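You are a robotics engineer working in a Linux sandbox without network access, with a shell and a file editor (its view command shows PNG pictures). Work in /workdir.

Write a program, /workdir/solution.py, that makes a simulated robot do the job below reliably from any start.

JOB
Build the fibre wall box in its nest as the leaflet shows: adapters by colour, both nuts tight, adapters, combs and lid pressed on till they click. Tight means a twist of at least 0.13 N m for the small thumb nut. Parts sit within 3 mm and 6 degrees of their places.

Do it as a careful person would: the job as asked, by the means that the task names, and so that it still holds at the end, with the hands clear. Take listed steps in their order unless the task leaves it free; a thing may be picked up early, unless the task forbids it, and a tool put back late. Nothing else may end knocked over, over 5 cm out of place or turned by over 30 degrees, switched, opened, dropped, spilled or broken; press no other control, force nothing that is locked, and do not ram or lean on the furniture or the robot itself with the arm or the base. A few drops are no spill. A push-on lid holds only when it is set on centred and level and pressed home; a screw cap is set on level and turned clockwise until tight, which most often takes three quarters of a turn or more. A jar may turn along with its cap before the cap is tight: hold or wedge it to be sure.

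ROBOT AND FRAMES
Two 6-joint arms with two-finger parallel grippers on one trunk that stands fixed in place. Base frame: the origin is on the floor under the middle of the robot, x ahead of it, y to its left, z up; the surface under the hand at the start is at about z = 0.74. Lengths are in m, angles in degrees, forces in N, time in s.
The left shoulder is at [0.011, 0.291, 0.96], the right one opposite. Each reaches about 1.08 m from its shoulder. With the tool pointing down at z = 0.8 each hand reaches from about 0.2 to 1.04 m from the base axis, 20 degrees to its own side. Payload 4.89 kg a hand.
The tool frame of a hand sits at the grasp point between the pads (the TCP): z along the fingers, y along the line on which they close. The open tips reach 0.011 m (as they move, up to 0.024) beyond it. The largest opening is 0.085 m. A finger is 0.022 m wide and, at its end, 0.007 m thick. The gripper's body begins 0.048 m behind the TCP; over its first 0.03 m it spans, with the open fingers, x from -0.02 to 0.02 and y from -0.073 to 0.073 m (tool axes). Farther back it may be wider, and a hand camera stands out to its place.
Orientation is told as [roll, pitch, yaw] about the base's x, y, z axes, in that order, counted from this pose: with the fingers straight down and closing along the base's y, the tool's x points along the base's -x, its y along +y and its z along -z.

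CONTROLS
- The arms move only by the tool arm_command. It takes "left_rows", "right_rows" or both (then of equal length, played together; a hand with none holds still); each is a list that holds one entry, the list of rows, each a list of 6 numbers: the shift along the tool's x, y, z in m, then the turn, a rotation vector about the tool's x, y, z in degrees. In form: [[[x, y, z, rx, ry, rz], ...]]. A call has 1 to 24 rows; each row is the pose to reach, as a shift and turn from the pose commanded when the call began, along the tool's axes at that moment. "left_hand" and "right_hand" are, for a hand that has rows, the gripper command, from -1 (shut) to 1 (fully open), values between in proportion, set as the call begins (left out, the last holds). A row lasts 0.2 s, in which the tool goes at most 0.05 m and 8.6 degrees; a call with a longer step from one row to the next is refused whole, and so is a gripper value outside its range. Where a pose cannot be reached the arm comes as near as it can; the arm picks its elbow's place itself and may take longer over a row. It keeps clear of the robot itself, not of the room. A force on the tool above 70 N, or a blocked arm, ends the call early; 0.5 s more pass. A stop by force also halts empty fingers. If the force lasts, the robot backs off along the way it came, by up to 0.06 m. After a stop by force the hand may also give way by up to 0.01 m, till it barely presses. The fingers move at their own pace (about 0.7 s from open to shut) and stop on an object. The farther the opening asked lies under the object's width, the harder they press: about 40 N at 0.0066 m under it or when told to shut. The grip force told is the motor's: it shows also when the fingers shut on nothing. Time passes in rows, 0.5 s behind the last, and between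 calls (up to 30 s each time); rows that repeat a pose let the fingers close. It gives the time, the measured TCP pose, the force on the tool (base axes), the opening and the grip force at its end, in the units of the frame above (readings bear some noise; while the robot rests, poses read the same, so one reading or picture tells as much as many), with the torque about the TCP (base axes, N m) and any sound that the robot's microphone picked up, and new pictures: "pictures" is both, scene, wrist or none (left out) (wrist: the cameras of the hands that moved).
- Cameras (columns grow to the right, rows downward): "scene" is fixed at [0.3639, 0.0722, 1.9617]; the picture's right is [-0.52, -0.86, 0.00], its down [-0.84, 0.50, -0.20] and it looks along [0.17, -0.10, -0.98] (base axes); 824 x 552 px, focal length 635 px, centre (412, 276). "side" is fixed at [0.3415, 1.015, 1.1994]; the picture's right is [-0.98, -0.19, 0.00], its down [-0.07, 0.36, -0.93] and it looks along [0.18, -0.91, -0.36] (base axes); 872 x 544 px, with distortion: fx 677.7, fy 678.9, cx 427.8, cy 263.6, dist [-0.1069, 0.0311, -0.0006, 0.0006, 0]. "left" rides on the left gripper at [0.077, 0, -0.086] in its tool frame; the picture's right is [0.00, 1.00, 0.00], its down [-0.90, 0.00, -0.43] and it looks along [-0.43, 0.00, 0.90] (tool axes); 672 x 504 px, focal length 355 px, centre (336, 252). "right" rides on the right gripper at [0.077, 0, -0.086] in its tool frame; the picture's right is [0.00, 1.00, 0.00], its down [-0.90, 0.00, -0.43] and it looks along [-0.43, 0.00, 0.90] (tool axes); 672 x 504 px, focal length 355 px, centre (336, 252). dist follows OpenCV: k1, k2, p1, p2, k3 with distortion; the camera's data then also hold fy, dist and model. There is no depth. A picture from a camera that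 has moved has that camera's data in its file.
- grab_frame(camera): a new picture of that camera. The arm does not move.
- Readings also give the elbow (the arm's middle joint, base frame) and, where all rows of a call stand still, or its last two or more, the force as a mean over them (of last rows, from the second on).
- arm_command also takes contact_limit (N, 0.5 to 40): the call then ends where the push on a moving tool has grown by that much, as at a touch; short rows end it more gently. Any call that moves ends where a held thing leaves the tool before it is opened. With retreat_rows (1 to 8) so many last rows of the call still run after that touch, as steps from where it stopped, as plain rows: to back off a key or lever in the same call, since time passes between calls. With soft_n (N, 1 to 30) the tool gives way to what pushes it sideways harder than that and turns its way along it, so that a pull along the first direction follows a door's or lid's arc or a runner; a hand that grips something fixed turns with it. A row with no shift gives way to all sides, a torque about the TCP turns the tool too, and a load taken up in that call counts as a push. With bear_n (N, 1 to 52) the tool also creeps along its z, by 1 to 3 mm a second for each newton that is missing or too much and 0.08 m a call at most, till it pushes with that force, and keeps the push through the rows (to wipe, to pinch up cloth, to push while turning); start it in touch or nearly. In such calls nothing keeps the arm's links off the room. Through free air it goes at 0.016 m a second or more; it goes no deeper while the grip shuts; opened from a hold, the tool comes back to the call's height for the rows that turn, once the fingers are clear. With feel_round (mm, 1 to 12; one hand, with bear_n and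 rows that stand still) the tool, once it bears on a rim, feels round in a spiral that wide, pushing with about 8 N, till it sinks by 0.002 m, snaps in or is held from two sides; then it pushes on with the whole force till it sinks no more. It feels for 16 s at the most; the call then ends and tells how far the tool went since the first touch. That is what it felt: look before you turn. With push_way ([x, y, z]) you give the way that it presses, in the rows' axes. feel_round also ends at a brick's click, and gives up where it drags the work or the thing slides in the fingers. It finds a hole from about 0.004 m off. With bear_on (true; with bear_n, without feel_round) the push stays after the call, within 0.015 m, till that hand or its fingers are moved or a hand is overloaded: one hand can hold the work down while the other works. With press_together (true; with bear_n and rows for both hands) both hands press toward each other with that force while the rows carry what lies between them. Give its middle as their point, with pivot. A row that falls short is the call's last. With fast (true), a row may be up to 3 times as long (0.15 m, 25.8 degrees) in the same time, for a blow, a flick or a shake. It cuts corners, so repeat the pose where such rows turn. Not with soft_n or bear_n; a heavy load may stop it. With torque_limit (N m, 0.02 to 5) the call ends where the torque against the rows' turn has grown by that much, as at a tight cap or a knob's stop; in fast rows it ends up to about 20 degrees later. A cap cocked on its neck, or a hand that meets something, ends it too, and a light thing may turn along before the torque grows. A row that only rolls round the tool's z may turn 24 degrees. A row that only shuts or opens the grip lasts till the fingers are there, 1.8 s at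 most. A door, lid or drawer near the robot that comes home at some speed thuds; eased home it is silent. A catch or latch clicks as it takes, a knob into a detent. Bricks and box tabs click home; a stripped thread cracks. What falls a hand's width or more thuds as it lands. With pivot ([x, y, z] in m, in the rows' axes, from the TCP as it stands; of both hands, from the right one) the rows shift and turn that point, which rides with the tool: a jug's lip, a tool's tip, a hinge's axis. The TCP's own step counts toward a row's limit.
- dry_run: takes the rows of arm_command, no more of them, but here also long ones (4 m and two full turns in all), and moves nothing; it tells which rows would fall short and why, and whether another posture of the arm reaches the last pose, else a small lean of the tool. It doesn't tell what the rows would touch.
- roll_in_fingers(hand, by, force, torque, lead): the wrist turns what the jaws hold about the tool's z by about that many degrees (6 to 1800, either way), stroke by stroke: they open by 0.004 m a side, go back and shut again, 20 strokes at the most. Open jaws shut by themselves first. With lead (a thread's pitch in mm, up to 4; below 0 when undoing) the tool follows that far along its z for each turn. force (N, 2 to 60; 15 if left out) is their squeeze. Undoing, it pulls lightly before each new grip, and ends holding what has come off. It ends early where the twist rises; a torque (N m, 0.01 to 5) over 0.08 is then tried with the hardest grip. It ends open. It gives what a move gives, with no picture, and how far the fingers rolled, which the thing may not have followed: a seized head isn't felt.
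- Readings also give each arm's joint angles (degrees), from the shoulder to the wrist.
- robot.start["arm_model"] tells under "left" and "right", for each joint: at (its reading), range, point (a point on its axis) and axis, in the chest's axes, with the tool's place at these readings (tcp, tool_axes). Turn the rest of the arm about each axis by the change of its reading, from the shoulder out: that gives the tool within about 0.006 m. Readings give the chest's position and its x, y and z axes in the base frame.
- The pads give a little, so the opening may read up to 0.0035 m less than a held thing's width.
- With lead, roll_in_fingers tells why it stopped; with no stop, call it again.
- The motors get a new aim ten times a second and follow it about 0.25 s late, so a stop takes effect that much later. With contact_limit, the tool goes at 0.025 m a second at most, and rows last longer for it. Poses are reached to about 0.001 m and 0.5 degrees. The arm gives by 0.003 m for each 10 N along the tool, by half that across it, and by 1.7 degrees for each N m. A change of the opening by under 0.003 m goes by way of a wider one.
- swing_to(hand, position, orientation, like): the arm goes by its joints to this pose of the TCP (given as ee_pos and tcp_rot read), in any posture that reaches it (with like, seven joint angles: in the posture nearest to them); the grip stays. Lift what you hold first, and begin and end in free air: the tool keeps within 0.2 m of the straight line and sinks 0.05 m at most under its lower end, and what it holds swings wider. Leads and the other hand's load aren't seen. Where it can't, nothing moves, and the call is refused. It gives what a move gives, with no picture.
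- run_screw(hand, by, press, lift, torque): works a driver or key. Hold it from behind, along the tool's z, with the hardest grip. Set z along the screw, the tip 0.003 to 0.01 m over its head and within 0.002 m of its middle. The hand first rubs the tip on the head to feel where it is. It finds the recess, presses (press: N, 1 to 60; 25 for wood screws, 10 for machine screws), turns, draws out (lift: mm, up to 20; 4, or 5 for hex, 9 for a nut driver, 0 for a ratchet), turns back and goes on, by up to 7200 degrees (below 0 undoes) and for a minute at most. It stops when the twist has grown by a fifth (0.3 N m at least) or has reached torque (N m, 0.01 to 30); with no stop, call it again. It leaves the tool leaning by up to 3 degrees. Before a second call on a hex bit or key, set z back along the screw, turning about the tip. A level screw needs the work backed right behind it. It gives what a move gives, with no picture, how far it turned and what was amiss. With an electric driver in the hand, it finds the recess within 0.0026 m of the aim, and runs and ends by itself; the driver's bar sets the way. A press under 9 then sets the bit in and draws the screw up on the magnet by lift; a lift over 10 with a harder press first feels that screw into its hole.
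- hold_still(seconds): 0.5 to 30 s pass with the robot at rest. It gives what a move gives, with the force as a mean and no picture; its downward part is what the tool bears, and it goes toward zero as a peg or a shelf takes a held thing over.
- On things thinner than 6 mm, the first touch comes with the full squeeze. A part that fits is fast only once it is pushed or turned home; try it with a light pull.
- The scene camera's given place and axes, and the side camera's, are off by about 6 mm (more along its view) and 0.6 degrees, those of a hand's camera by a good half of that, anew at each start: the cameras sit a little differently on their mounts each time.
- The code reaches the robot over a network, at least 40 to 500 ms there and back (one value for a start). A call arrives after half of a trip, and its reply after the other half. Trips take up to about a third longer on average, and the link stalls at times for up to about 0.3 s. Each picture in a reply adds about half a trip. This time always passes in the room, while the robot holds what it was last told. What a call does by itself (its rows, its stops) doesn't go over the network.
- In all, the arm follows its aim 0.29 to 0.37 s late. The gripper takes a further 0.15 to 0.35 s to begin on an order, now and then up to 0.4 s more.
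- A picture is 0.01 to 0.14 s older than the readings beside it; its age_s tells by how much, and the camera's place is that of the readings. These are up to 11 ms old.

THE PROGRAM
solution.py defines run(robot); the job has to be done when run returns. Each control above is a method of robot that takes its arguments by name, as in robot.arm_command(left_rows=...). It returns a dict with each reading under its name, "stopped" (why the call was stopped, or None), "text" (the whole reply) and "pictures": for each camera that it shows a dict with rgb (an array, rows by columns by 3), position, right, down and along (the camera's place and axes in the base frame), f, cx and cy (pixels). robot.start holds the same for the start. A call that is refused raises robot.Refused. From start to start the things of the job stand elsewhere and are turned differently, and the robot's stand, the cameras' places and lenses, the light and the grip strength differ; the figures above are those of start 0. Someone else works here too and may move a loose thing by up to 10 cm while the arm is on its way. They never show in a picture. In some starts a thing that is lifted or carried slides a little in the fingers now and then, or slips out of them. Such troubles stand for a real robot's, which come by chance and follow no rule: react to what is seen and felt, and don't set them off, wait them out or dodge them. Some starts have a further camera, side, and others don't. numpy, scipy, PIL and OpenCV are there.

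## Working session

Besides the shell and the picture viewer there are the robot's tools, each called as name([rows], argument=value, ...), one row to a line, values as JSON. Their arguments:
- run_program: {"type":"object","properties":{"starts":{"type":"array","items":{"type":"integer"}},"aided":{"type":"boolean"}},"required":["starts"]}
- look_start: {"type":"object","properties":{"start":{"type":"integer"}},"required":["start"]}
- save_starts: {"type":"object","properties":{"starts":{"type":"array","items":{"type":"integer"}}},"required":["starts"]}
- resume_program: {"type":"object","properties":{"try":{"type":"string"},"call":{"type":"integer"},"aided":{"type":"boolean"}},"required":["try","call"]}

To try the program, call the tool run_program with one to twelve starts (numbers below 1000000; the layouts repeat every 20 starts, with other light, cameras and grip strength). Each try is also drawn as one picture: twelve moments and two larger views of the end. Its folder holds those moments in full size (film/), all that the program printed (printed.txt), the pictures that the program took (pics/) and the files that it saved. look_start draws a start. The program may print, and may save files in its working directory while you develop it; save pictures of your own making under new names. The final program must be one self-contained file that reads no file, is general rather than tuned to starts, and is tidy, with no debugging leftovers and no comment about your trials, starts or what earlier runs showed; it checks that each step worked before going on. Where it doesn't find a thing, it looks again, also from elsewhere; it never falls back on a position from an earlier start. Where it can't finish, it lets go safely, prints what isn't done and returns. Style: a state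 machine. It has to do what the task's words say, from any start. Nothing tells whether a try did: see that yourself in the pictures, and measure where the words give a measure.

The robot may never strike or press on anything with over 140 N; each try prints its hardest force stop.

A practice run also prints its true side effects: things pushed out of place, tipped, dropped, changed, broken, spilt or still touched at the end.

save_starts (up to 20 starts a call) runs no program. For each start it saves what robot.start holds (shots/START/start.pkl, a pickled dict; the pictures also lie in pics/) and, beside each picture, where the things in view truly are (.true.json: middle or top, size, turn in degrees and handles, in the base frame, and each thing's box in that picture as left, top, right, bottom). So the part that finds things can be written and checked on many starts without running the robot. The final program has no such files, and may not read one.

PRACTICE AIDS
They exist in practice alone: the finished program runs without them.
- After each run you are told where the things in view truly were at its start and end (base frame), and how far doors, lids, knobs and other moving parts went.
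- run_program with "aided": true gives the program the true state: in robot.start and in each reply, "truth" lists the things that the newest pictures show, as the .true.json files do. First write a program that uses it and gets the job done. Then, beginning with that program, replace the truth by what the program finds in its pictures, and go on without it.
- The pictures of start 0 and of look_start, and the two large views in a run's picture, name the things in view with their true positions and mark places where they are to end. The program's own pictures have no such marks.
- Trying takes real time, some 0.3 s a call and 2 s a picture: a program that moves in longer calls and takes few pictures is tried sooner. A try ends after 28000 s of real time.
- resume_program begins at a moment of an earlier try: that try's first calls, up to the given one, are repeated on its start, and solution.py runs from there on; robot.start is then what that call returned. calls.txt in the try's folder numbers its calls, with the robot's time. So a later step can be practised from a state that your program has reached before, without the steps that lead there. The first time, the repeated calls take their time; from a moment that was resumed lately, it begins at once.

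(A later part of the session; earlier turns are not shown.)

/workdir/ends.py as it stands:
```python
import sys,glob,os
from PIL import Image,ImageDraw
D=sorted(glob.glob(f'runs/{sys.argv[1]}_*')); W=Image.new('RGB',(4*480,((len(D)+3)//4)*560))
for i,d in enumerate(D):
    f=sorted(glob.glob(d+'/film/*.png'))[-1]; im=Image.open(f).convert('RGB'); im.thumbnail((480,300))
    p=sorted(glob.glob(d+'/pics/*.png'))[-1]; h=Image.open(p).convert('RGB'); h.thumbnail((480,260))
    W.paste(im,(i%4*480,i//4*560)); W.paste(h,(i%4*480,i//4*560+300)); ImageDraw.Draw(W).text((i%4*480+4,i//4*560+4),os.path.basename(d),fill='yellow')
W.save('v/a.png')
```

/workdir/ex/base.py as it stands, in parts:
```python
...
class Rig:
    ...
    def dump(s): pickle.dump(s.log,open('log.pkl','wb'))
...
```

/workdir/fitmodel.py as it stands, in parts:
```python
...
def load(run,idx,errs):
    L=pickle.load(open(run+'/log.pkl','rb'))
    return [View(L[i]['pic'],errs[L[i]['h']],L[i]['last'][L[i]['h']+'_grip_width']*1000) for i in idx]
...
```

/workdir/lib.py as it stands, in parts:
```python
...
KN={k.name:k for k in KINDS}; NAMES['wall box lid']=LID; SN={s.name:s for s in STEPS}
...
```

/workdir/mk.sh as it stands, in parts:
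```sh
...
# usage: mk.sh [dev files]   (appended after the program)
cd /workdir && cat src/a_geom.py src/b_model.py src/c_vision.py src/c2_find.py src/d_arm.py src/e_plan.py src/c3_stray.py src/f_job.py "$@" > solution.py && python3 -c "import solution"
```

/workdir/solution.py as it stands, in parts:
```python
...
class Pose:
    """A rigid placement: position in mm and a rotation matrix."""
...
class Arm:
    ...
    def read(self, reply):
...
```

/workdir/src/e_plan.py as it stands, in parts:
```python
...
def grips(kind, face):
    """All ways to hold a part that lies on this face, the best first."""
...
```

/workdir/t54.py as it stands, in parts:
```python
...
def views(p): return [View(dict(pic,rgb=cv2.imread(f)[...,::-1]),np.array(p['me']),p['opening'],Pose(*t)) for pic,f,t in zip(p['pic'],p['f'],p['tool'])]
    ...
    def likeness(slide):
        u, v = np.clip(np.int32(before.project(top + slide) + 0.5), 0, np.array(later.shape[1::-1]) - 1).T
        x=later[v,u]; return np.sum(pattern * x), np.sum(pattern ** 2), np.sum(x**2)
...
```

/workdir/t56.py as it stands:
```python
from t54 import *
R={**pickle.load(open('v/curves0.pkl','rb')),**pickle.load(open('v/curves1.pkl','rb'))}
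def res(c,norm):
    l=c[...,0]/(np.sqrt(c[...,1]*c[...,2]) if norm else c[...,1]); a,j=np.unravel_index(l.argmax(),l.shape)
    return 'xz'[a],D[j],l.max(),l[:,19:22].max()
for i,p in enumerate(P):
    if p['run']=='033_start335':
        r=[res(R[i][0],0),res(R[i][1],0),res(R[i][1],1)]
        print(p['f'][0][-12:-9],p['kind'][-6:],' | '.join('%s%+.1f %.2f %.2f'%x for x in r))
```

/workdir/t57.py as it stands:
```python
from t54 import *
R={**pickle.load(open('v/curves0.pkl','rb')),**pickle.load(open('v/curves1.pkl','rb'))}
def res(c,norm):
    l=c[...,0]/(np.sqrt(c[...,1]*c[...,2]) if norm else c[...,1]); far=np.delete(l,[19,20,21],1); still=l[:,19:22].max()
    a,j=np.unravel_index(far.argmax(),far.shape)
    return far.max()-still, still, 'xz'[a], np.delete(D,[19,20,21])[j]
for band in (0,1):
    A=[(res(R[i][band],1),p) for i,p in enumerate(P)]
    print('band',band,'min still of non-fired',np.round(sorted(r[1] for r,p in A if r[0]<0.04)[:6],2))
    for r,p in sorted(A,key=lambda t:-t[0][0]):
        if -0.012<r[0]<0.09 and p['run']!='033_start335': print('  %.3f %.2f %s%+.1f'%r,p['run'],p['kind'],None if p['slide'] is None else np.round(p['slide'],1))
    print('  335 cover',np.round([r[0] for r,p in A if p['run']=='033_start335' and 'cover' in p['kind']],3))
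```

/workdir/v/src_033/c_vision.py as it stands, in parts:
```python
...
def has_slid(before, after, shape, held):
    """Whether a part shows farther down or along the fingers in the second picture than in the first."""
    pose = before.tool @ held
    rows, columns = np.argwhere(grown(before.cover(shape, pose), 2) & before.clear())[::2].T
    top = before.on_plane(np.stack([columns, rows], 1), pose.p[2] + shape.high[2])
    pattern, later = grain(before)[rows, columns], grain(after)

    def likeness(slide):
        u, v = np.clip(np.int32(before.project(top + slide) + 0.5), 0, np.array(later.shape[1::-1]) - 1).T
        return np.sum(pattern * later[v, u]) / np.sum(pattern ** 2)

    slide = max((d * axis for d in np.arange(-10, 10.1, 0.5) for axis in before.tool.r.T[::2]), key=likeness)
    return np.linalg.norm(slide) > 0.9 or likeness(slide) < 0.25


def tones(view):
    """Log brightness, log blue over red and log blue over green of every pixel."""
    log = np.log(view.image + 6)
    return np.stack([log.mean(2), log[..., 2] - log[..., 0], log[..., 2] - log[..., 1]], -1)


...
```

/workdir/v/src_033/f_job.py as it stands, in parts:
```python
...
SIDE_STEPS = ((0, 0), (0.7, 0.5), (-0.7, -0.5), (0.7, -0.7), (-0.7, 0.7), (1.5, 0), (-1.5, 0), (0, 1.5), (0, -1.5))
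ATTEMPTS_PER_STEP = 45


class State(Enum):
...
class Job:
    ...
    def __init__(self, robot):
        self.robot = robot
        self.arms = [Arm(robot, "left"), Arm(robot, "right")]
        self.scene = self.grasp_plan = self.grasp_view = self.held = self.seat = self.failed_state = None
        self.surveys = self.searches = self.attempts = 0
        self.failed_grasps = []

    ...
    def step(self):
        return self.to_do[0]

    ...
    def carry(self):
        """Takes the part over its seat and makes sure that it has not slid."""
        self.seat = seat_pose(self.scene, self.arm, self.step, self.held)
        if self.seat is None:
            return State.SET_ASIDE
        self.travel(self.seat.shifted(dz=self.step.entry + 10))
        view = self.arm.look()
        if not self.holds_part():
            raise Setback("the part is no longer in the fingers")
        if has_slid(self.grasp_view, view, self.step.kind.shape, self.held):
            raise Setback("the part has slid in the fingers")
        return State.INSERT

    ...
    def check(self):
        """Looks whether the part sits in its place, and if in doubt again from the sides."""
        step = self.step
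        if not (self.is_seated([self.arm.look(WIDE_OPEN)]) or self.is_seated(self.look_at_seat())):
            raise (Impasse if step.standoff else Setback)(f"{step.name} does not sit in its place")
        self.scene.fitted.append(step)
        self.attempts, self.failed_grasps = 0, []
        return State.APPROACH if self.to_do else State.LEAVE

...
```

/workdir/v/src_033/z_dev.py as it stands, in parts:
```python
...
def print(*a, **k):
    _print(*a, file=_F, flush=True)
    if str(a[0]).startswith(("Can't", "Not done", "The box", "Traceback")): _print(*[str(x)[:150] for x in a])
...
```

```bash
cd /workdir && cat > t58.py <<'E'
from t54 import *
C=pickle.load(open('v/pairs_clean.pkl','rb')); seen={}
cover=KN['cassette cover']; g=grips(cover,0)[0]; n=0
for p in C:
    if p['kind']=='comb': seen[p['run']]=1
    if p['kind']=='cassette' and p['run'] in seen:
        p['kind']='cassette cover'; p['held']=(g.held.p,g.held.r); p['opening']=g.width; n+=1
print(n, sum(p['kind']=='cassette cover' for p in C))
pickle.dump(C,open('v/pairs_clean.pkl','wb'))
E
python3 t58.py; (python3 t54.py 0 & python3 t54.py 1; wait); python3 t56.py | grep cover; python3 t57.py
```

```text
49 49
476  cover x+0.0 0.61 0.61 | z-1.0 0.77 0.76 | x+0.0 0.62 0.62
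500  cover z-1.0 0.51 0.51 | z-1.0 0.63 0.63 | x+0.0 0.64 0.64
526  cover z-1.0 0.50 0.50 | z-1.0 0.63 0.63 | x+0.0 0.64 0.64
551  cover z-0.5 0.50 0.50 | z-0.5 0.65 0.65 | x+0.0 0.65 0.65
576  cover z+5.0 0.54 0.31 | z+5.0 0.65 0.35 | z+4.5 0.65 0.35
601  cover x+0.0 0.53 0.53 | x+0.0 0.65 0.65 | x+0.0 0.67 0.67
626  cover z-1.0 0.50 0.49 | z-1.0 0.62 0.62 | z+0.5 0.63 0.63
650  cover z-1.0 0.49 0.48 | x+0.0 0.62 0.62 | x+0.0 0.64 0.64
675  cover z-0.5 0.52 0.52 | x+0.0 0.65 0.65 | x+0.0 0.66 0.66
700  cover z-0.5 0.53 0.53 | z-0.5 0.67 0.67 | z-0.5 0.68 0.68
725  cover x+0.0 0.52 0.52 | x+0.0 0.65 0.65 | x+0.0 0.68 0.68
750  cover z-1.0 0.52 0.51 | z-1.0 0.62 0.62 | z-0.5 0.63 0.63
774  cover x+0.0 0.52 0.52 | x+0.0 0.66 0.66 | x+0.0 0.67 0.67
799  cover z-1.0 0.53 0.53 | z-0.5 0.64 0.64 | x+0.0 0.61 0.61
824  cover x+0.0 0.52 0.52 | x+0.0 0.65 0.65 | x+0.0 0.66 0.66
band 0 min still of non-fired [0.38 0.4  0.41 0.42 0.42 0.43]
  0.076 0.79 z+1.0 021_start310 comb None
  0.073 0.76 z+3.5 029_start416 comb [ 0.5 -0.3  4.6]
  0.062 0.51 z+1.0 029_start400 green adapter [0.1 0.6 1.5]
  0.044 0.56 z+1.0 033_start333 clamp bar None
  0.023 0.53 z-1.0 030_start405 cassette cover [ 0.1 -0.4  0.1]
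  0.013 0.59 z+1.0 021_start302 clamp bar None
  0.006 0.47 z-1.0 021_start302 cassette cover None
  -0.004 0.43 z-1.0 028_start313 cassette cover None
  -0.005 0.50 z-1.0 030_start405 cassette cover [-0.1  0.4 -0.1]
  -0.007 0.83 z+1.0 027_start1061 spool [ 0.1 -0.   1.5]
  -0.010 0.47 z-1.0 028_start317 cassette cover None
  -0.011 0.55 z-1.0 018_start96 cassette cover [0.4 0.5 0.8]
  -0.012 0.49 z-1.0 028_start319 cassette cover None
  335 cover [-0.01 -0.01 -0.01 -0.01  0.24 -0.02 -0.   -0.   -0.01 -0.01 -0.02 -0.   -0.02 -0.01 -0.01]
band 1 min still of non-fired [0.38 0.44 0.45 0.45 0.46 0.46]
  0.077 0.80 z+1.0 021_start310 comb None
  0.067 0.76 z+3.5 029_start416 comb [ 0.5 -0.3  4.6]
  0.065 0.52 z+1.5 029_start400 green adapter [0.1 0.6 1.5]
  0.053 0.73 z+1.5 027_start1015 splitter [-0.2  0.2  1.8]
  0.047 0.61 z+1.0 033_start333 clamp bar None
  0.033 0.66 z-1.0 030_start405 cassette cover [ 0.1 -0.4  0.1]
  0.017 0.62 z+1.0 021_start302 clamp bar None
  0.001 0.63 z-1.0 021_start302 cassette cover None
  -0.005 0.66 z-1.0 030_start405 cassette cover [-0.1  0.4 -0.1]
  -0.006 0.85 z+1.0 027_start1061 spool [ 0.1 -0.   1.5]
  -0.012 0.61 z-1.0 027_start1016 cassette cover [ 0.4 -0.5  0.4]
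  335 cover [-0.01 -0.01 -0.01 -0.01  0.3  -0.02 -0.01 -0.01 -0.02 -0.03 -0.03 -0.   -0.03 -0.01 -0.02]
```

```bash
cd /workdir && python3 - <<'E'
import re
p='src/c_vision.py'; s=open(p).read()
old=s[s.index("        return np.sum(pattern * later[v, u]) / np.sum(pattern ** 2)"):s.index("def tones(view):")]
new='''        return np.sum(pattern * later[v, u]) / np.linalg.norm(pattern) / np.linalg.norm(later[v, u])

    slides = np.arange(-10, 10.1, 0.5)
    fits = np.array([[likeness(d * axis) for axis in before.tool.r.T[::2]] for d in slides])
    return fits[abs(slides) < 0.9].max() < max(fits.max() - 0.04, 0.25)


'''
s=s.replace(old,new)
s=s.replace('"""Whether a part shows farther down or along the fingers in the second picture than in the first."""','"""Whether a part shows clearly farther down or along the fingers in the second picture than in the first."""')
open(p,'w').write(s)
p='src/f_job.py'; s=open(p).read()
s=s.replace("ATTEMPTS_PER_STEP = 45\n","ATTEMPTS_PER_STEP = 45\nSLIDES_PER_STEP = 4\n")
s=s.replace("self.surveys = self.searches = self.attempts = 0","self.surveys = self.searches = self.attempts = self.slides = 0")
s=s.replace('''        """Takes the part over its seat and makes sure that it has not slid."""''','''        """Takes the part over its seat and looks whether it has slid. If it always seems to, touch decides."""''')
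s=s.replace('''        if has_slid(self.grasp_view, view, self.step.kind.shape, self.held):
''','''        if self.slides < SLIDES_PER_STEP and has_slid(self.grasp_view, view, self.step.kind.shape, self.held):
            self.slides += 1
''')
s=s.replace("self.attempts, self.failed_grasps = 0, []","self.attempts, self.slides, self.failed_grasps = 0, 0, []")
open(p,'w').write(s)
E
./mk.sh; diff v/sol_033.py solution.py; awk 'length>120' solution.py | wc -l; python3 -m pyflakes solution.py 2>&1 | head
cat > t59.py <<'E'
from t54 import *
for i,p in enumerate(P):
    if i%2!=int(sys.argv[1]): continue
    A,B=views(p); v=has_slid(A,B,KN[p['kind']].shape,Pose(*p['held']))
    real=p['slide'] is not None and np.linalg.norm(p['slide'])>1.6
    if v or real: print(p['run'],p['kind'],v,None if p['slide'] is None else np.round(p['slide'],1))
E
head -5 lib.py; (python3 t59.py 0 > v/o0 & python3 t59.py 1 > v/o1; wait); cat v/o0 v/o1 | sort
```

```text
560c560
<     """Whether a part shows farther down or along the fingers in the second picture than in the first."""
---
>     """Whether a part shows clearly farther down or along the fingers in the second picture than in the first."""
568c568
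<         return np.sum(pattern * later[v, u]) / np.sum(pattern ** 2)
---
>         return np.sum(pattern * later[v, u]) / np.linalg.norm(pattern) / np.linalg.norm(later[v, u])
570,571c570,572
<     slide = max((d * axis for d in np.arange(-10, 10.1, 0.5) for axis in before.tool.r.T[::2]), key=likeness)
<     return np.linalg.norm(slide) > 0.9 or likeness(slide) < 0.25
---
>     slides = np.arange(-10, 10.1, 0.5)
>     fits = np.array([[likeness(d * axis) for axis in before.tool.r.T[::2]] for d in slides])
>     return fits[abs(slides) < 0.9].max() < max(fits.max() - 0.04, 0.25)
1542a1544
> SLIDES_PER_STEP = 4
1571c1573
<         self.surveys = self.searches = self.attempts = 0
---
>         self.surveys = self.searches = self.attempts = self.slides = 0
1813c1815
<         """Takes the part over its seat and makes sure that it has not slid."""
---
>         """Takes the part over its seat and looks whether it has slid. If it always seems to, touch decides."""
1821c1823,1824
<         if has_slid(self.grasp_view, view, self.step.kind.shape, self.held):
---
>         if self.slides < SLIDES_PER_STEP and has_slid(self.grasp_view, view, self.step.kind.shape, self.held):
>             self.slides += 1
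1910c1913
<         self.attempts, self.failed_grasps = 0, []
---
>         self.attempts, self.slides, self.failed_grasps = 0, 0, []
0
python3.13: No module named pyflakes
import glob,pickle,time,json,sys
for f in ('a_geom','b_model','c_vision','c2_find','d_arm','e_plan','c3_stray'): exec(open(f'/workdir/src/{f}.py').read())
from dev import draw
NAMES={'cable grommet':GROMMET,'fibre spool':SPOOL,'splitter module':SPLITTER,'cable clamp bar':BAR,'white splice cassette':CASSETTE,'cassette cover':COVER,'blue adapter':BLUE_ADAPTER,'green adapter':GREEN_ADAPTER,'small thumb nut':NUT,'splice comb':COMB}
def true_parts(things):
018_start94 cassette cover True [0.7 0.2 5.5]
018_start94 green adapter True [-0.5 -0.2  3. ]
021_start300 thumb nut True None
021_start301 comb True None
021_start301 lid True None
021_start303 blue adapter True None
021_start305 cassette True None
021_start307 comb True None
021_start310 comb True None
027_start1015 splitter True [-0.2  0.2  1.8]
027_start1034 cassette cover True [-0.1 -0.4  6. ]
027_start1057 splitter True [-0.1  0.3  1.5]
027_start1084 lid True None
027_start302 splitter True [-0.7  0.6  1.6]
028_start315 comb True None
028_start317 splitter True None
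028_start320 grommet True None
029_start400 green adapter True [0.1 0.6 1.5]
029_start406 comb True [-0.6 -0.5  3.6]
029_start416 comb True [ 0.5 -0.3  4.6]
031_start426 cassette True [-0.1  0.1  4.1]
032_start453 cassette True [0.9 0.3 3.5]
033_start324 splitter True None
033_start326 comb True None
033_start326 splitter True None
033_start330 blue adapter True None
033_start333 clamp bar True None
033_start333 green adapter True None
033_start333 lid True None
033_start335 cassette cover True None
033_start335 comb True None
033_start335 comb True None
033_start335 grommet True None
```

```bash
cd /workdir && cp solution.py v/sol_034.py && cp -r src v/src_034; df -h /workdir | tail -1
```

```text
/dev/vda        252G  7.7G   74G  10% /
```

run_program(starts=[335,336,337,338,339,340,341,342,343,344,345,346])

```text
start 335: the program ran to its end; ended at 752 s after 351 calls; force stops 0; side effects: none; picture: runs/034_start335/film.png
truly, at the start (base frame, m): cable grommet middle [0.565, -0.085, 0.747], turned -103.0 degrees; cable grommet middle [0.564, -0.023, 0.747], turned -73.0 degrees; fibre spool middle [0.471, -0.021, 0.747], turned 153.0 degrees; fibre spool middle [0.728, -0.166, 0.747], turned -81.0 degrees; splitter module middle [0.485, -0.283, 0.746], turned 21.0 degrees; cable clamp bar middle [0.685, 0.21, 0.744], turned 134.0 degrees; white splice cassette middle [0.842, -0.348, 0.744], turned 121.0 degrees; cassette cover middle [0.853, 0.119, 0.744], turned -77.0 degrees; blue adapter middle [0.728, -0.11, 0.745], turned -66.0 degrees; blue adapter middle [0.715, -0.25, 0.745], turned -114.0 degrees; green adapter middle [0.648, -0.361, 0.745], turned -147.0 degrees; green adapter middle [0.652, -0.185, 0.745], turned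 50.0 degrees; small thumb nut middle [0.518, 0.274, 0.746], turned -113.0 degrees; small thumb nut middle [0.551, 0.335, 0.746], turned 104.0 degrees; splice comb middle [0.586, -0.168, 0.745], turned 113.0 degrees; splice comb middle [0.598, -0.276, 0.745], turned 125.0 degrees
truly, at the end (base frame, m): cable grommet middle [0.614, 0.122, 0.757], turned -90.0 degrees; cable grommet middle [0.615, 0.088, 0.757], turned -90.0 degrees; fibre spool middle [0.733, 0.118, 0.757], turned 153.0 degrees; fibre spool middle [0.734, -0.026, 0.757], turned -81.0 degrees; splitter module middle [0.733, 0.045, 0.756], turned 90.0 degrees; cable clamp bar middle [0.647, 0.105, 0.76], turned 90.0 degrees; white splice cassette middle [0.734, 0.046, 0.769], turned 90.0 degrees; cassette cover middle [0.734, 0.045, 0.778], turned -90.0 degrees; blue adapter middle [0.647, 0.009, 0.761], turned -90.0 degrees; green adapter middle [0.647, -0.039, 0.761], turned -90.0 degrees; green adapter middle [0.647, -0.015, 0.761], turned 91.0 degrees; small thumb nut middle [0.647, 0.075, 0.77], turned -129.0 degrees; small thumb nut middle [0.647, 0.133, 0.77], turned 88.0 degrees; splice comb middle [0.734, 0.074, 0.774], turned 90.0 degrees; splice comb middle [0.734, 0.018, 0.774], turned 89.0 degrees; wall box lid middle [0.697, 0.045, 0.79], turned -90.0 degrees
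thumb nut 1: tightened to 0.18 N m after 6.0 turns
thumb nut 2: tightened to 0.18 N m after 6.0 turns
The box is built.

start 336: the program ran to its end; ended at 989 s after 446 calls; force stops 0; side effects: none; picture: runs/034_start336/film.png
truly, at the start (base frame, m): cable grommet middle [0.783, -0.176, 0.747], turned -21.0 degrees; cable grommet middle [0.55, 0.069, 0.747], turned 71.0 degrees; fibre spool middle [0.619, 0.123, 0.747], turned 81.0 degrees; fibre spool middle [0.923, -0.351, 0.747], turned -108.0 degrees; splitter module middle [0.834, -0.271, 0.746], turned -51.0 degrees; cable clamp bar middle [0.566, 0.414, 0.744], turned 14.0 degrees; white splice cassette middle [0.897, -0.115, 0.744], turned -92.0 degrees; cassette cover middle [0.919, 0.094, 0.744], turned -86.0 degrees; blue adapter middle [0.621, -0.049, 0.745], turned -54.0 degrees; blue adapter middle [0.635, -0.123, 0.745], turned -119.0 degrees; green adapter middle [0.75, -0.314, 0.745], turned -41.0 degrees; green adapter middle [0.698, -0.218, 0.745], turned -68.0 degrees; small thumb nut middle [0.588, 0.323, 0.746], turned -167.0 degrees; small thumb nut middle [0.624, 0.37, 0.746], turned -88.0 degrees; splice comb middle [0.572, -0.157, 0.745], turned 89.0 degrees; splice comb middle [0.49, -0.213, 0.745], turned -173.0 degrees
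truly, at the end (base frame, m): cable grommet middle [0.663, 0.122, 0.757], turned 91.0 degrees; cable grommet middle [0.663, 0.088, 0.757], turned 90.0 degrees; fibre spool middle [0.783, -0.026, 0.757], turned 156.0 degrees; fibre spool middle [0.783, 0.118, 0.757], turned -18.0 degrees; splitter module middle [0.782, 0.046, 0.756], turned 90.0 degrees; cable clamp bar middle [0.696, 0.105, 0.76], turned -90.0 degrees; white splice cassette middle [0.782, 0.045, 0.769], turned -90.0 degrees; cassette cover middle [0.782, 0.045, 0.778], turned -90.0 degrees; blue adapter middle [0.696, 0.01, 0.761], turned 90.0 degrees; blue adapter middle [0.696, 0.034, 0.761], turned -90.0 degrees; green adapter middle [0.697, -0.038, 0.761], turned 90.0 degrees; green adapter middle [0.697, -0.014, 0.761], turned -90.0 degrees; small thumb nut middle [0.696, 0.076, 0.77], turned 177.0 degrees; small thumb nut middle [0.696, 0.134, 0.77], turned -104.0 degrees; splice comb middle [0.782, 0.017, 0.774], turned 90.0 degrees; splice comb middle [0.782, 0.073, 0.774], turned 90.0 degrees
Setback in CARRY: the part has slid in the fingers
thumb nut 1: tightened to 0.18 N m after 6.0 turns
thumb nut 2: tightened to 0.18 N m after 6.0 turns
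Setback in CARRY: the part has slid in the fingers
Setback in CARRY: the part has slid in the fingers
The box is built.

start 337: the program ran to its end; ended at 1053 s after 435 calls; force stops 0; side effects: none; picture: runs/034_start337/film.png
truly, at the start (base frame, m): cable grommet middle [0.61, -0.103, 0.747], turned -9.0 degrees; cable grommet middle [0.669, -0.102, 0.747], turned 34.0 degrees; fibre spool middle [0.555, 0.09, 0.747], turned 175.0 degrees; fibre spool middle [0.892, -0.216, 0.747], turned 87.0 degrees; splitter module middle [0.624, -0.308, 0.746], turned 17.0 degrees; cable clamp bar middle [0.676, 0.472, 0.744], turned 0.0 degrees; white splice cassette middle [0.865, -0.404, 0.744], turned -91.0 degrees; cassette cover middle [0.898, -0.024, 0.744], turned -87.0 degrees; blue adapter middle [0.759, -0.153, 0.745], turned -102.0 degrees; blue adapter middle [0.802, -0.199, 0.745], turned -114.0 degrees; green adapter middle [0.812, -0.263, 0.745], turned 21.0 degrees; green adapter middle [0.77, -0.11, 0.745], turned -77.0 degrees; small thumb nut middle [0.723, 0.207, 0.746], turned 12.0 degrees; small thumb nut middle [0.633, 0.272, 0.746], turned -58.0 degrees; splice comb middle [0.534, -0.15, 0.745], turned -134.0 degrees; splice comb middle [0.664, -0.413, 0.745], turned 2.0 degrees
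truly, at the end (base frame, m): cable grommet middle [0.663, 0.087, 0.757], turned -89.0 degrees; cable grommet middle [0.663, 0.121, 0.757], turned 90.0 degrees; fibre spool middle [0.782, 0.117, 0.757], turned 175.0 degrees; fibre spool middle [0.783, -0.026, 0.757], turned 76.0 degrees; splitter module middle [0.783, 0.045, 0.756], turned 90.0 degrees; cable clamp bar middle [0.697, 0.105, 0.76], turned -89.0 degrees; white splice cassette middle [0.783, 0.045, 0.769], turned -90.0 degrees; cassette cover middle [0.782, 0.046, 0.778], turned -90.0 degrees; blue adapter middle [0.697, 0.009, 0.761], turned -90.0 degrees; blue adapter middle [0.697, 0.033, 0.761], turned -90.0 degrees; green adapter middle [0.697, -0.015, 0.761], turned 90.0 degrees; green adapter middle [0.697, -0.039, 0.761], turned -90.0 degrees; small thumb nut middle [0.697, 0.075, 0.77], turned 86.0 degrees; small thumb nut middle [0.697, 0.133, 0.77], turned -76.0 degrees; splice comb middle [0.783, 0.073, 0.774], turned 91.0 degrees; splice comb middle [0.783, 0.017, 0.774], turned 90.0 degrees
thumb nut 1: tightened to 0.18 N m after 6.0 turns
thumb nut 2: tightened to 0.18 N m after 6.0 turns
Setback in CARRY: the part has slid in the fingers
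Setback in CARRY: stopped in row 10 (left hand): the held thing left the tool; the commanded pose is now the measured one
The box is built.

start 338: the program ran to its end; ended at 854 s after 391 calls; force stops 0; side effects: none; picture: runs/034_start338/film.png
truly, at the start (base frame, m): cable grommet middle [0.645, -0.043, 0.747], turned -72.0 degrees; cable grommet middle [0.872, -0.292, 0.747], turned -68.0 degrees; fibre spool middle [0.946, -0.205, 0.747], turned 30.0 degrees; fibre spool middle [0.603, -0.449, 0.747], turned -175.0 degrees; splitter module middle [0.811, -0.368, 0.746], turned -33.0 degrees; cable clamp bar middle [0.697, 0.453, 0.744], turned -56.0 degrees; white splice cassette middle [1.028, -0.315, 0.744], turned 25.0 degrees; cassette cover middle [0.933, -0.006, 0.744], turned -92.0 degrees; blue adapter middle [0.835, -0.184, 0.745], turned 149.0 degrees; blue adapter middle [0.783, -0.164, 0.745], turned -18.0 degrees; green adapter middle [0.68, -0.418, 0.745], turned 3.0 degrees; green adapter middle [0.767, -0.237, 0.745], turned -78.0 degrees; small thumb nut middle [0.641, 0.189, 0.746], turned 67.0 degrees; small thumb nut middle [0.664, 0.338, 0.746], turned 55.0 degrees; splice comb middle [0.71, -0.311, 0.745], turned -121.0 degrees; splice comb middle [0.531, -0.324, 0.745], turned 11.0 degrees
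truly, at the end (base frame, m): cable grommet middle [0.714, 0.038, 0.757], turned -90.0 degrees; cable grommet middle [0.714, 0.072, 0.757], turned 91.0 degrees; fibre spool middle [0.833, -0.076, 0.757], turned 120.0 degrees; fibre spool middle [0.833, 0.068, 0.757], turned 95.0 degrees; splitter module middle [0.833, -0.004, 0.756], turned 90.0 degrees; cable clamp bar middle [0.747, 0.055, 0.76], turned -90.0 degrees; white splice cassette middle [0.833, -0.004, 0.769], turned 90.0 degrees; cassette cover middle [0.834, -0.004, 0.778], turned 90.0 degrees; blue adapter middle [0.747, -0.016, 0.761], turned -89.0 degrees; green adapter middle [0.747, -0.064, 0.761], turned 90.0 degrees; green adapter middle [0.747, -0.088, 0.761], turned -91.0 degrees; small thumb nut middle [0.747, 0.026, 0.77], turned 145.0 degrees; small thumb nut middle [0.747, 0.084, 0.77], turned 38.0 degrees; splice comb middle [0.833, -0.032, 0.774], turned -90.0 degrees; splice comb middle [0.834, 0.024, 0.774], turned -90.0 degrees; wall box lid middle [0.797, -0.005, 0.79], turned -90.0 degrees
thumb nut 1: tightened to 0.18 N m after 6.0 turns
thumb nut 2: tightened to 0.18 N m after 6.0 turns
The box is built.

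start 339: the program ran to its end; ended at 1065 s after 433 calls; force stops 0; side effects: none; picture: runs/034_start339/film.png
truly, at the start (base frame, m): cable grommet middle [0.701, -0.335, 0.747], turned 0.0 degrees; cable grommet middle [0.873, -0.147, 0.747], turned -76.0 degrees; fibre spool middle [0.812, -0.157, 0.747], turned 91.0 degrees; fibre spool middle [0.55, -0.17, 0.747], turned 83.0 degrees; splitter module middle [0.833, -0.391, 0.746], turned -87.0 degrees; cable clamp bar middle [0.651, 0.183, 0.744], turned 178.0 degrees; white splice cassette middle [0.983, -0.288, 0.744], turned -178.0 degrees; cassette cover middle [0.904, -0.003, 0.744], turned -92.0 degrees; blue adapter middle [0.738, -0.126, 0.745], turned -51.0 degrees; blue adapter middle [0.765, -0.23, 0.745], turned 129.0 degrees; green adapter middle [0.645, -0.403, 0.745], turned 153.0 degrees; green adapter middle [0.669, -0.197, 0.745], turned 77.0 degrees; small thumb nut middle [0.577, 0.14, 0.746], turned -48.0 degrees; small thumb nut middle [0.583, 0.255, 0.746], turned -123.0 degrees; splice comb middle [0.548, -0.236, 0.745], turned 152.0 degrees; splice comb middle [0.592, -0.291, 0.745], turned -159.0 degrees
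truly, at the end (base frame, m): cable grommet middle [0.663, 0.087, 0.757], turned 91.0 degrees; cable grommet middle [0.663, 0.121, 0.757], turned -89.0 degrees; fibre spool middle [0.783, -0.027, 0.757], turned 91.0 degrees; fibre spool middle [0.783, 0.117, 0.757], turned 83.0 degrees; splitter module middle [0.783, 0.046, 0.756], turned 90.0 degrees; cable clamp bar middle [0.698, 0.105, 0.76], turned -90.0 degrees; white splice cassette middle [0.783, 0.045, 0.769], turned -90.0 degrees; cassette cover middle [0.783, 0.045, 0.778], turned -90.0 degrees; blue adapter middle [0.697, 0.009, 0.761], turned -90.0 degrees; blue adapter middle [0.697, 0.033, 0.761], turned 90.0 degrees; green adapter middle [0.697, -0.039, 0.761], turned -90.0 degrees; green adapter middle [0.697, -0.015, 0.761], turned 90.0 degrees; small thumb nut middle [0.697, 0.075, 0.77], turned -152.0 degrees; small thumb nut middle [0.697, 0.133, 0.77], turned -138.0 degrees; splice comb middle [0.783, 0.073, 0.774], turned 91.0 degrees; splice comb middle [0.783, 0.017, 0.774], turned -90.0 degrees
thumb nut 1: tightened to 0.18 N m after 6.0 turns
thumb nut 2: tightened to 0.18 N m after 6.1 turns
Setback in SET_ASIDE: stopped in row 8 (right hand): the held thing left the tool; the commanded pose is now the measured one
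The box is built.

start 340: the program ran to its end; ended at 982 s after 380 calls; force stops 0; side effects: none; picture: runs/034_start340/film.png
truly, at the start (base frame, m): cable grommet middle [0.388, -0.058, 0.747], turned 78.0 degrees; cable grommet middle [0.535, -0.247, 0.747], turned -106.0 degrees; fibre spool middle [0.472, -0.027, 0.747], turned 103.0 degrees; fibre spool middle [0.534, -0.411, 0.747], turned 31.0 degrees; splitter module middle [0.725, -0.373, 0.746], turned 86.0 degrees; cable clamp bar middle [0.451, 0.081, 0.744], turned 140.0 degrees; white splice cassette middle [0.878, -0.335, 0.744], turned -95.0 degrees; cassette cover middle [0.796, -0.051, 0.744], turned -104.0 degrees; blue adapter middle [0.68, -0.187, 0.745], turned -114.0 degrees; blue adapter middle [0.538, -0.173, 0.745], turned 112.0 degrees; green adapter middle [0.531, -0.324, 0.745], turned 179.0 degrees; green adapter middle [0.618, -0.121, 0.745], turned -59.0 degrees; small thumb nut middle [0.644, 0.393, 0.746], turned -126.0 degrees; small thumb nut middle [0.418, 0.411, 0.746], turned 50.0 degrees; splice comb middle [0.443, -0.185, 0.745], turned -41.0 degrees; splice comb middle [0.602, -0.362, 0.745], turned -165.0 degrees
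truly, at the end (base frame, m): cable grommet middle [0.564, 0.086, 0.757], turned 91.0 degrees; cable grommet middle [0.564, 0.12, 0.757], turned -89.0 degrees; fibre spool middle [0.684, 0.116, 0.757], turned 104.0 degrees; fibre spool middle [0.684, -0.027, 0.757], turned 121.0 degrees; splitter module middle [0.683, 0.045, 0.756], turned -90.0 degrees; cable clamp bar middle [0.598, 0.103, 0.76], turned 90.0 degrees; white splice cassette middle [0.684, 0.044, 0.769], turned -90.0 degrees; cassette cover middle [0.684, 0.044, 0.778], turned -90.0 degrees; blue adapter middle [0.597, 0.033, 0.761], turned -91.0 degrees; blue adapter middle [0.597, 0.009, 0.761], turned 90.0 degrees; green adapter middle [0.597, -0.015, 0.761], turned -90.0 degrees; green adapter middle [0.597, -0.039, 0.761], turned -90.0 degrees; small thumb nut middle [0.597, 0.075, 0.77], turned -142.0 degrees; small thumb nut middle [0.597, 0.133, 0.77], turned 31.0 degrees; splice comb middle [0.684, 0.072, 0.774], turned -90.0 degrees; splice comb middle [0.684, 0.016, 0.774], turned -90.0 degrees
thumb nut 1: tightened to 0.18 N m after 6.0 turns
thumb nut 2: tightened to 0.18 N m after 6.0 turns
The box is built.

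start 341: the program ran to its end; ended at 1030 s after 439 calls; force stops 0; side effects: none; picture: runs/034_start341/film.png
truly, at the start (base frame, m): cable grommet middle [0.418, -0.209, 0.747], turned 82.0 degrees; cable grommet middle [0.527, -0.151, 0.747], turned -166.0 degrees; fibre spool middle [0.55, -0.061, 0.747], turned 38.0 degrees; fibre spool middle [0.758, -0.463, 0.747], turned 122.0 degrees; splitter module middle [0.764, -0.2, 0.746], turned -163.0 degrees; cable clamp bar middle [0.61, 0.348, 0.744], turned -117.0 degrees; white splice cassette middle [0.873, -0.16, 0.744], turned 89.0 degrees; cassette cover middle [0.844, 0.028, 0.744], turned -89.0 degrees; blue adapter middle [0.678, -0.187, 0.745], turned -106.0 degrees; blue adapter middle [0.631, -0.315, 0.745], turned -145.0 degrees; green adapter middle [0.798, -0.286, 0.745], turned -154.0 degrees; green adapter middle [0.619, -0.264, 0.745], turned -102.0 degrees; small thumb nut middle [0.584, 0.206, 0.746], turned -93.0 degrees; small thumb nut middle [0.467, 0.274, 0.746], turned -1.0 degrees; splice comb middle [0.608, -0.203, 0.745], turned 177.0 degrees; splice comb middle [0.666, -0.381, 0.745], turned 50.0 degrees
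truly, at the end (base frame, m): cable grommet middle [0.613, 0.071, 0.757], turned 90.0 degrees; cable grommet middle [0.613, 0.037, 0.757], turned 91.0 degrees; fibre spool middle [0.733, 0.068, 0.757], turned 38.0 degrees; fibre spool middle [0.733, -0.076, 0.757], turned -147.0 degrees; splitter module middle [0.733, -0.005, 0.756], turned -90.0 degrees; cable clamp bar middle [0.647, 0.054, 0.76], turned 90.0 degrees; white splice cassette middle [0.733, -0.004, 0.769], turned 90.0 degrees; cassette cover middle [0.733, -0.004, 0.778], turned -90.0 degrees; blue adapter middle [0.647, -0.017, 0.761], turned -89.0 degrees; blue adapter middle [0.647, -0.041, 0.761], turned -89.0 degrees; green adapter middle [0.647, -0.065, 0.761], turned 90.0 degrees; green adapter middle [0.647, -0.089, 0.761], turned -90.0 degrees; small thumb nut middle [0.647, 0.025, 0.77], turned -19.0 degrees; small thumb nut middle [0.647, 0.083, 0.77], turned -18.0 degrees; splice comb middle [0.732, 0.024, 0.774], turned 90.0 degrees; splice comb middle [0.733, -0.032, 0.774], turned 90.0 degrees
Setback in CARRY: stopped in row 10 (right hand): the held thing left the tool; the commanded pose is now the measured one
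Setback in CARRY: the part has slid in the fingers
thumb nut 1: tightened to 0.18 N m after 6.0 turns
thumb nut 2: tightened to 0.18 N m after 6.0 turns
The box is built.

start 342: the program ran to its end; ended at 997 s after 410 calls; force stops 0; side effects: none; picture: runs/034_start342/film.png
truly, at the start (base frame, m): cable grommet middle [0.631, 0.106, 0.747], turned 109.0 degrees; cable grommet middle [0.925, -0.466, 0.747], turned 19.0 degrees; fibre spool middle [0.805, -0.353, 0.747], turned 1.0 degrees; fibre spool middle [0.701, -0.152, 0.747], turned -77.0 degrees; splitter module middle [0.799, -0.473, 0.746], turned -20.0 degrees; cable clamp bar middle [0.686, 0.267, 0.744], turned -136.0 degrees; white splice cassette middle [1.049, -0.29, 0.744], turned 161.0 degrees; cassette cover middle [0.954, 0.013, 0.744], turned -102.0 degrees; blue adapter middle [0.92, -0.122, 0.745], turned 41.0 degrees; blue adapter middle [0.814, -0.285, 0.745], turned 131.0 degrees; green adapter middle [0.634, -0.21, 0.745], turned 118.0 degrees; green adapter middle [0.865, -0.175, 0.745], turned -96.0 degrees; small thumb nut middle [0.668, 0.377, 0.746], turned -108.0 degrees; small thumb nut middle [0.582, 0.341, 0.746], turned -130.0 degrees; splice comb middle [0.525, -0.148, 0.745], turned 143.0 degrees; splice comb middle [0.521, -0.251, 0.745], turned -109.0 degrees
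truly, at the end (base frame, m): cable grommet middle [0.714, 0.086, 0.757], turned 91.0 degrees; cable grommet middle [0.714, 0.12, 0.757], turned 90.0 degrees; fibre spool middle [0.834, -0.027, 0.757], turned 91.0 degrees; fibre spool middle [0.834, 0.117, 0.757], turned -166.0 degrees; splitter module middle [0.834, 0.045, 0.756], turned 90.0 degrees; cable clamp bar middle [0.747, 0.104, 0.76], turned 90.0 degrees; white splice cassette middle [0.834, 0.045, 0.769], turned -90.0 degrees; cassette cover middle [0.833, 0.044, 0.778], turned 90.0 degrees; blue adapter middle [0.748, 0.009, 0.761], turned 90.0 degrees; blue adapter middle [0.748, 0.033, 0.761], turned 90.0 degrees; green adapter middle [0.748, -0.039, 0.761], turned 90.0 degrees; green adapter middle [0.748, -0.015, 0.761], turned -90.0 degrees; small thumb nut middle [0.748, 0.133, 0.77], turned -125.0 degrees; small thumb nut middle [0.748, 0.075, 0.77], turned -145.0 degrees; splice comb middle [0.834, 0.073, 0.774], turned 90.0 degrees; splice comb middle [0.834, 0.017, 0.774], turned -90.0 degrees
thumb nut 1: tightened to 0.18 N m after 6.0 turns
thumb nut 2: tightened to 0.18 N m after 6.0 turns
The box is built.

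start 343: the program ran to its end; ended at 845 s after 391 calls; force stops 0; side effects: none; picture: runs/034_start343/film.png
truly, at the start (base frame, m): cable grommet middle [0.538, 0.129, 0.747], turned -50.0 degrees; cable grommet middle [0.796, -0.456, 0.747], turned 33.0 degrees; fibre spool middle [0.876, -0.375, 0.747], turned 122.0 degrees; fibre spool middle [0.599, 0.133, 0.747], turned -24.0 degrees; splitter module middle [0.549, -0.41, 0.746], turned 77.0 degrees; cable clamp bar middle [0.692, 0.257, 0.744], turned -109.0 degrees; white splice cassette middle [0.939, -0.281, 0.744], turned -174.0 degrees; cassette cover middle [0.904, 0.005, 0.744], turned 108.0 degrees; blue adapter middle [0.786, -0.202, 0.745], turned -157.0 degrees; blue adapter middle [0.723, -0.248, 0.745], turned -107.0 degrees; green adapter middle [0.627, -0.316, 0.745], turned -118.0 degrees; green adapter middle [0.612, -0.122, 0.745], turned 65.0 degrees; small thumb nut middle [0.518, 0.224, 0.746], turned 177.0 degrees; small thumb nut middle [0.468, 0.283, 0.746], turned 102.0 degrees; splice comb middle [0.47, -0.118, 0.745], turned 142.0 degrees; splice comb middle [0.651, -0.368, 0.745], turned 123.0 degrees
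truly, at the end (base frame, m): cable grommet middle [0.663, 0.087, 0.757], turned -89.0 degrees; cable grommet middle [0.664, 0.121, 0.757], turned 90.0 degrees; fibre spool middle [0.783, -0.027, 0.757], turned -148.0 degrees; fibre spool middle [0.783, 0.117, 0.757], turned -23.0 degrees; splitter module middle [0.783, 0.045, 0.756], turned 90.0 degrees; cable clamp bar middle [0.697, 0.104, 0.76], turned 90.0 degrees; white splice cassette middle [0.784, 0.046, 0.769], turned -90.0 degrees; cassette cover middle [0.783, 0.045, 0.778], turned -90.0 degrees; blue adapter middle [0.697, 0.033, 0.761], turned -90.0 degrees; blue adapter middle [0.697, 0.009, 0.761], turned -90.0 degrees; green adapter middle [0.697, -0.039, 0.761], turned -90.0 degrees; green adapter middle [0.697, -0.015, 0.761], turned 90.0 degrees; small thumb nut middle [0.697, 0.075, 0.77], turned -109.0 degrees; small thumb nut middle [0.697, 0.133, 0.77], turned 82.0 degrees; splice comb middle [0.784, 0.074, 0.774], turned 90.0 degrees; splice comb middle [0.784, 0.018, 0.774], turned 90.0 degrees
thumb nut 1: tightened to 0.18 N m after 6.0 turns
thumb nut 2: tightened to 0.18 N m after 6.0 turns
The box is built.

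start 344: the program ran to its end; ended at 981 s after 454 calls; force stops 0; side effects: none; picture: runs/034_start344/film.png
truly, at the start (base frame, m): cable grommet middle [0.631, -0.398, 0.747], turned 154.0 degrees; cable grommet middle [0.768, -0.335, 0.747], turned -23.0 degrees; fibre spool middle [0.877, -0.459, 0.747], turned -124.0 degrees; fibre spool middle [0.677, -0.164, 0.747], turned 12.0 degrees; splitter module middle [0.941, -0.296, 0.746], turned 104.0 degrees; cable clamp bar middle [0.567, 0.005, 0.744], turned -69.0 degrees; white splice cassette middle [0.848, -0.287, 0.744], turned -94.0 degrees; cassette cover middle [0.911, -0.052, 0.744], turned -87.0 degrees; blue adapter middle [0.775, -0.158, 0.745], turned 176.0 degrees; blue adapter middle [0.703, -0.342, 0.745], turned -83.0 degrees; green adapter middle [0.735, -0.429, 0.745], turned -121.0 degrees; green adapter middle [0.78, -0.246, 0.745], turned 140.0 degrees; small thumb nut middle [0.533, 0.199, 0.746], turned 80.0 degrees; small thumb nut middle [0.568, 0.31, 0.746], turned -26.0 degrees; splice comb middle [0.648, -0.246, 0.745], turned 35.0 degrees; splice comb middle [0.654, -0.33, 0.745], turned -167.0 degrees
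truly, at the end (base frame, m): cable grommet middle [0.664, 0.072, 0.757], turned -89.0 degrees; cable grommet middle [0.663, 0.037, 0.757], turned 90.0 degrees; fibre spool middle [0.783, -0.077, 0.757], turned -34.0 degrees; fibre spool middle [0.783, 0.067, 0.757], turned 12.0 degrees; splitter module middle [0.783, -0.005, 0.756], turned -90.0 degrees; cable clamp bar middle [0.698, 0.054, 0.76], turned -91.0 degrees; white splice cassette middle [0.784, -0.005, 0.769], turned -90.0 degrees; cassette cover middle [0.783, -0.006, 0.778], turned -90.0 degrees; blue adapter middle [0.697, -0.041, 0.761], turned -91.0 degrees; blue adapter middle [0.697, -0.017, 0.761], turned -90.0 degrees; green adapter middle [0.697, -0.089, 0.761], turned -90.0 degrees; green adapter middle [0.697, -0.065, 0.761], turned -90.0 degrees; small thumb nut middle [0.697, 0.025, 0.77], turned -32.0 degrees; small thumb nut middle [0.697, 0.083, 0.77], turned -45.0 degrees; splice comb middle [0.783, -0.033, 0.774], turned 89.0 degrees; splice comb middle [0.784, 0.023, 0.774], turned 89.0 degrees
thumb nut 1: tightened to 0.18 N m after 6.0 turns
thumb nut 2: tightened to 0.18 N m after 6.0 turns
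Setback in CARRY: the part has slid in the fingers
Setback in CARRY: the part has slid in the fingers
Setback in SET_ASIDE: stopped in row 3 (right hand): the held thing left the tool; the commanded pose is now the measured one
The box is built.

start 345: the program ran to its end; ended at 1324 s after 477 calls; force stops 0; side effects: none; picture: runs/034_start345/film.png
truly, at the start (base frame, m): cable grommet middle [0.737, -0.174, 0.747], turned -38.0 degrees; cable grommet middle [0.966, -0.444, 0.747], turned -43.0 degrees; fibre spool middle [0.779, -0.42, 0.747], turned 138.0 degrees; fibre spool middle [0.938, -0.083, 0.747], turned -164.0 degrees; splitter module middle [0.676, -0.425, 0.746], turned -62.0 degrees; cable clamp bar middle [0.675, 0.39, 0.744], turned 112.0 degrees; white splice cassette middle [0.936, -0.303, 0.744], turned 49.0 degrees; cassette cover middle [0.96, 0.049, 0.744], turned -66.0 degrees; blue adapter middle [0.807, -0.187, 0.745], turned -145.0 degrees; blue adapter middle [0.748, -0.298, 0.745], turned -83.0 degrees; green adapter middle [0.63, -0.29, 0.745], turned -175.0 degrees; green adapter middle [0.866, -0.163, 0.745], turned -58.0 degrees; small thumb nut middle [0.507, 0.215, 0.746], turned 134.0 degrees; small thumb nut middle [0.658, 0.249, 0.746], turned 121.0 degrees; splice comb middle [0.651, -0.236, 0.745], turned -151.0 degrees; splice comb middle [0.618, -0.36, 0.745], turned 3.0 degrees
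truly, at the end (base frame, m): cable grommet middle [0.714, 0.037, 0.757], turned 91.0 degrees; cable grommet middle [0.714, 0.071, 0.757], turned 90.0 degrees; fibre spool middle [0.833, 0.067, 0.757], turned 89.0 degrees; fibre spool middle [0.834, -0.077, 0.757], turned -75.0 degrees; splitter module middle [0.834, -0.005, 0.756], turned 90.0 degrees; cable clamp bar middle [0.747, 0.053, 0.76], turned 90.0 degrees; white splice cassette middle [0.833, -0.006, 0.769], turned 90.0 degrees; cassette cover middle [0.833, -0.006, 0.778], turned -90.0 degrees; blue adapter middle [0.747, -0.017, 0.761], turned -90.0 degrees; blue adapter middle [0.747, -0.041, 0.761], turned -90.0 degrees; green adapter middle [0.748, -0.065, 0.761], turned -90.0 degrees; green adapter middle [0.748, -0.089, 0.761], turned -91.0 degrees; small thumb nut middle [0.747, 0.025, 0.77], turned -151.0 degrees; small thumb nut middle [0.747, 0.083, 0.77], turned 98.0 degrees; splice comb middle [0.833, -0.034, 0.774], turned -90.0 degrees; splice comb middle [0.833, 0.022, 0.774], turned -90.0 degrees
thumb nut 1: tightened to 0.18 N m after 6.0 turns
thumb nut 2: tightened to 0.18 N m after 6.0 turns
Setback in CARRY: stopped in row 16 (right hand): the held thing left the tool; the commanded pose is now the measured one
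Setback in GRASP: the fingers closed to 0 mm, not on the spool
Setback in CARRY: stopped in row 15 (left hand): the held thing left the tool; the commanded pose is now the measured one
The box is built.

start 346: the program ran to its end; ended at 921 s after 396 calls; force stops 0; side effects: none; picture: runs/034_start346/film.png
truly, at the start (base frame, m): cable grommet middle [0.626, 0.042, 0.747], turned 99.0 degrees; cable grommet middle [0.618, -0.416, 0.747], turned -64.0 degrees; fibre spool middle [0.619, -0.057, 0.747], turned 13.0 degrees; fibre spool middle [0.661, -0.271, 0.747], turned 176.0 degrees; splitter module middle [0.53, -0.055, 0.746], turned -71.0 degrees; cable clamp bar middle [0.64, 0.504, 0.744], turned 9.0 degrees; white splice cassette middle [0.866, -0.251, 0.744], turned -104.0 degrees; cassette cover middle [0.894, -0.016, 0.744], turned -88.0 degrees; blue adapter middle [0.781, -0.161, 0.745], turned -156.0 degrees; blue adapter middle [0.628, -0.211, 0.745], turned -149.0 degrees; green adapter middle [0.764, -0.322, 0.745], turned 18.0 degrees; green adapter middle [0.571, -0.138, 0.745], turned -104.0 degrees; small thumb nut middle [0.553, 0.341, 0.746], turned -74.0 degrees; small thumb nut middle [0.475, 0.427, 0.746], turned 27.0 degrees; splice comb middle [0.574, -0.196, 0.745], turned 68.0 degrees; splice comb middle [0.578, -0.29, 0.745], turned 132.0 degrees
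truly, at the end (base frame, m): cable grommet middle [0.663, 0.088, 0.757], turned 90.0 degrees; cable grommet middle [0.663, 0.121, 0.757], turned -89.0 degrees; fibre spool middle [0.783, 0.117, 0.757], turned -78.0 degrees; fibre spool middle [0.783, -0.027, 0.757], turned -94.0 degrees; splitter module middle [0.783, 0.046, 0.756], turned -90.0 degrees; cable clamp bar middle [0.697, 0.104, 0.76], turned -90.0 degrees; white splice cassette middle [0.783, 0.045, 0.769], turned -90.0 degrees; cassette cover middle [0.782, 0.046, 0.778], turned -90.0 degrees; blue adapter middle [0.697, 0.033, 0.761], turned -90.0 degrees; blue adapter middle [0.697, 0.009, 0.761], turned -90.0 degrees; green adapter middle [0.697, -0.039, 0.761], turned 90.0 degrees; green adapter middle [0.697, -0.015, 0.761], turned -90.0 degrees; small thumb nut middle [0.697, 0.075, 0.77], turned -88.0 degrees; small thumb nut middle [0.697, 0.133, 0.77], turned 7.0 degrees; splice comb middle [0.783, 0.017, 0.774], turned 90.0 degrees; splice comb middle [0.783, 0.073, 0.774], turned 90.0 degrees
Setback in CARRY: stopped in row 9 (right hand): the held thing left the tool; the commanded pose is now the measured one
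thumb nut 1: tightened to 0.18 N m after 6.0 turns
thumb nut 2: tightened to 0.18 N m after 6.0 turns
The box is built.
```

```bash
cd /workdir && cmp solution.py v/sol_034.py; python3 ends.py 034; ls runs/034_start345 | head -20; for d in runs/034_*; do echo $d; cat $d/printed.txt | cut -c1-110 | grep -v "^thumb"; done
```

```text
calls.txt
film
film.png
pics
printed.txt
solution.py
runs/034_start335
The box is built.
runs/034_start336
Setback in CARRY: the part has slid in the fingers
Setback in CARRY: the part has slid in the fingers
Setback in CARRY: the part has slid in the fingers
The box is built.
runs/034_start337
Setback in CARRY: the part has slid in the fingers
Setback in CARRY: stopped in row 10 (left hand): the held thing left the tool; the commanded pose is now the m
The box is built.
runs/034_start338
The box is built.
runs/034_start339
Setback in SET_ASIDE: stopped in row 8 (right hand): the held thing left the tool; the commanded pose is now t
The box is built.
runs/034_start340
The box is built.
runs/034_start341
Setback in CARRY: stopped in row 10 (right hand): the held thing left the tool; the commanded pose is now the 
Setback in CARRY: the part has slid in the fingers
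The box is built.
runs/034_start342
The box is built.
runs/034_start343
The box is built.
runs/034_start344
Setback in CARRY: the part has slid in the fingers
Setback in CARRY: the part has slid in the fingers
Setback in SET_ASIDE: stopped in row 3 (right hand): the held thing left the tool; the commanded pose is now t
The box is built.
runs/034_start345
Setback in CARRY: stopped in row 16 (right hand): the held thing left the tool; the commanded pose is now the 
Setback in GRASP: the fingers closed to 0 mm, not on the spool
Setback in CARRY: stopped in row 15 (left hand): the held thing left the tool; the commanded pose is now the m
The box is built.
runs/034_start346
Setback in CARRY: stopped in row 9 (right hand): the held thing left the tool; the commanded pose is now the m
The box is built.
```

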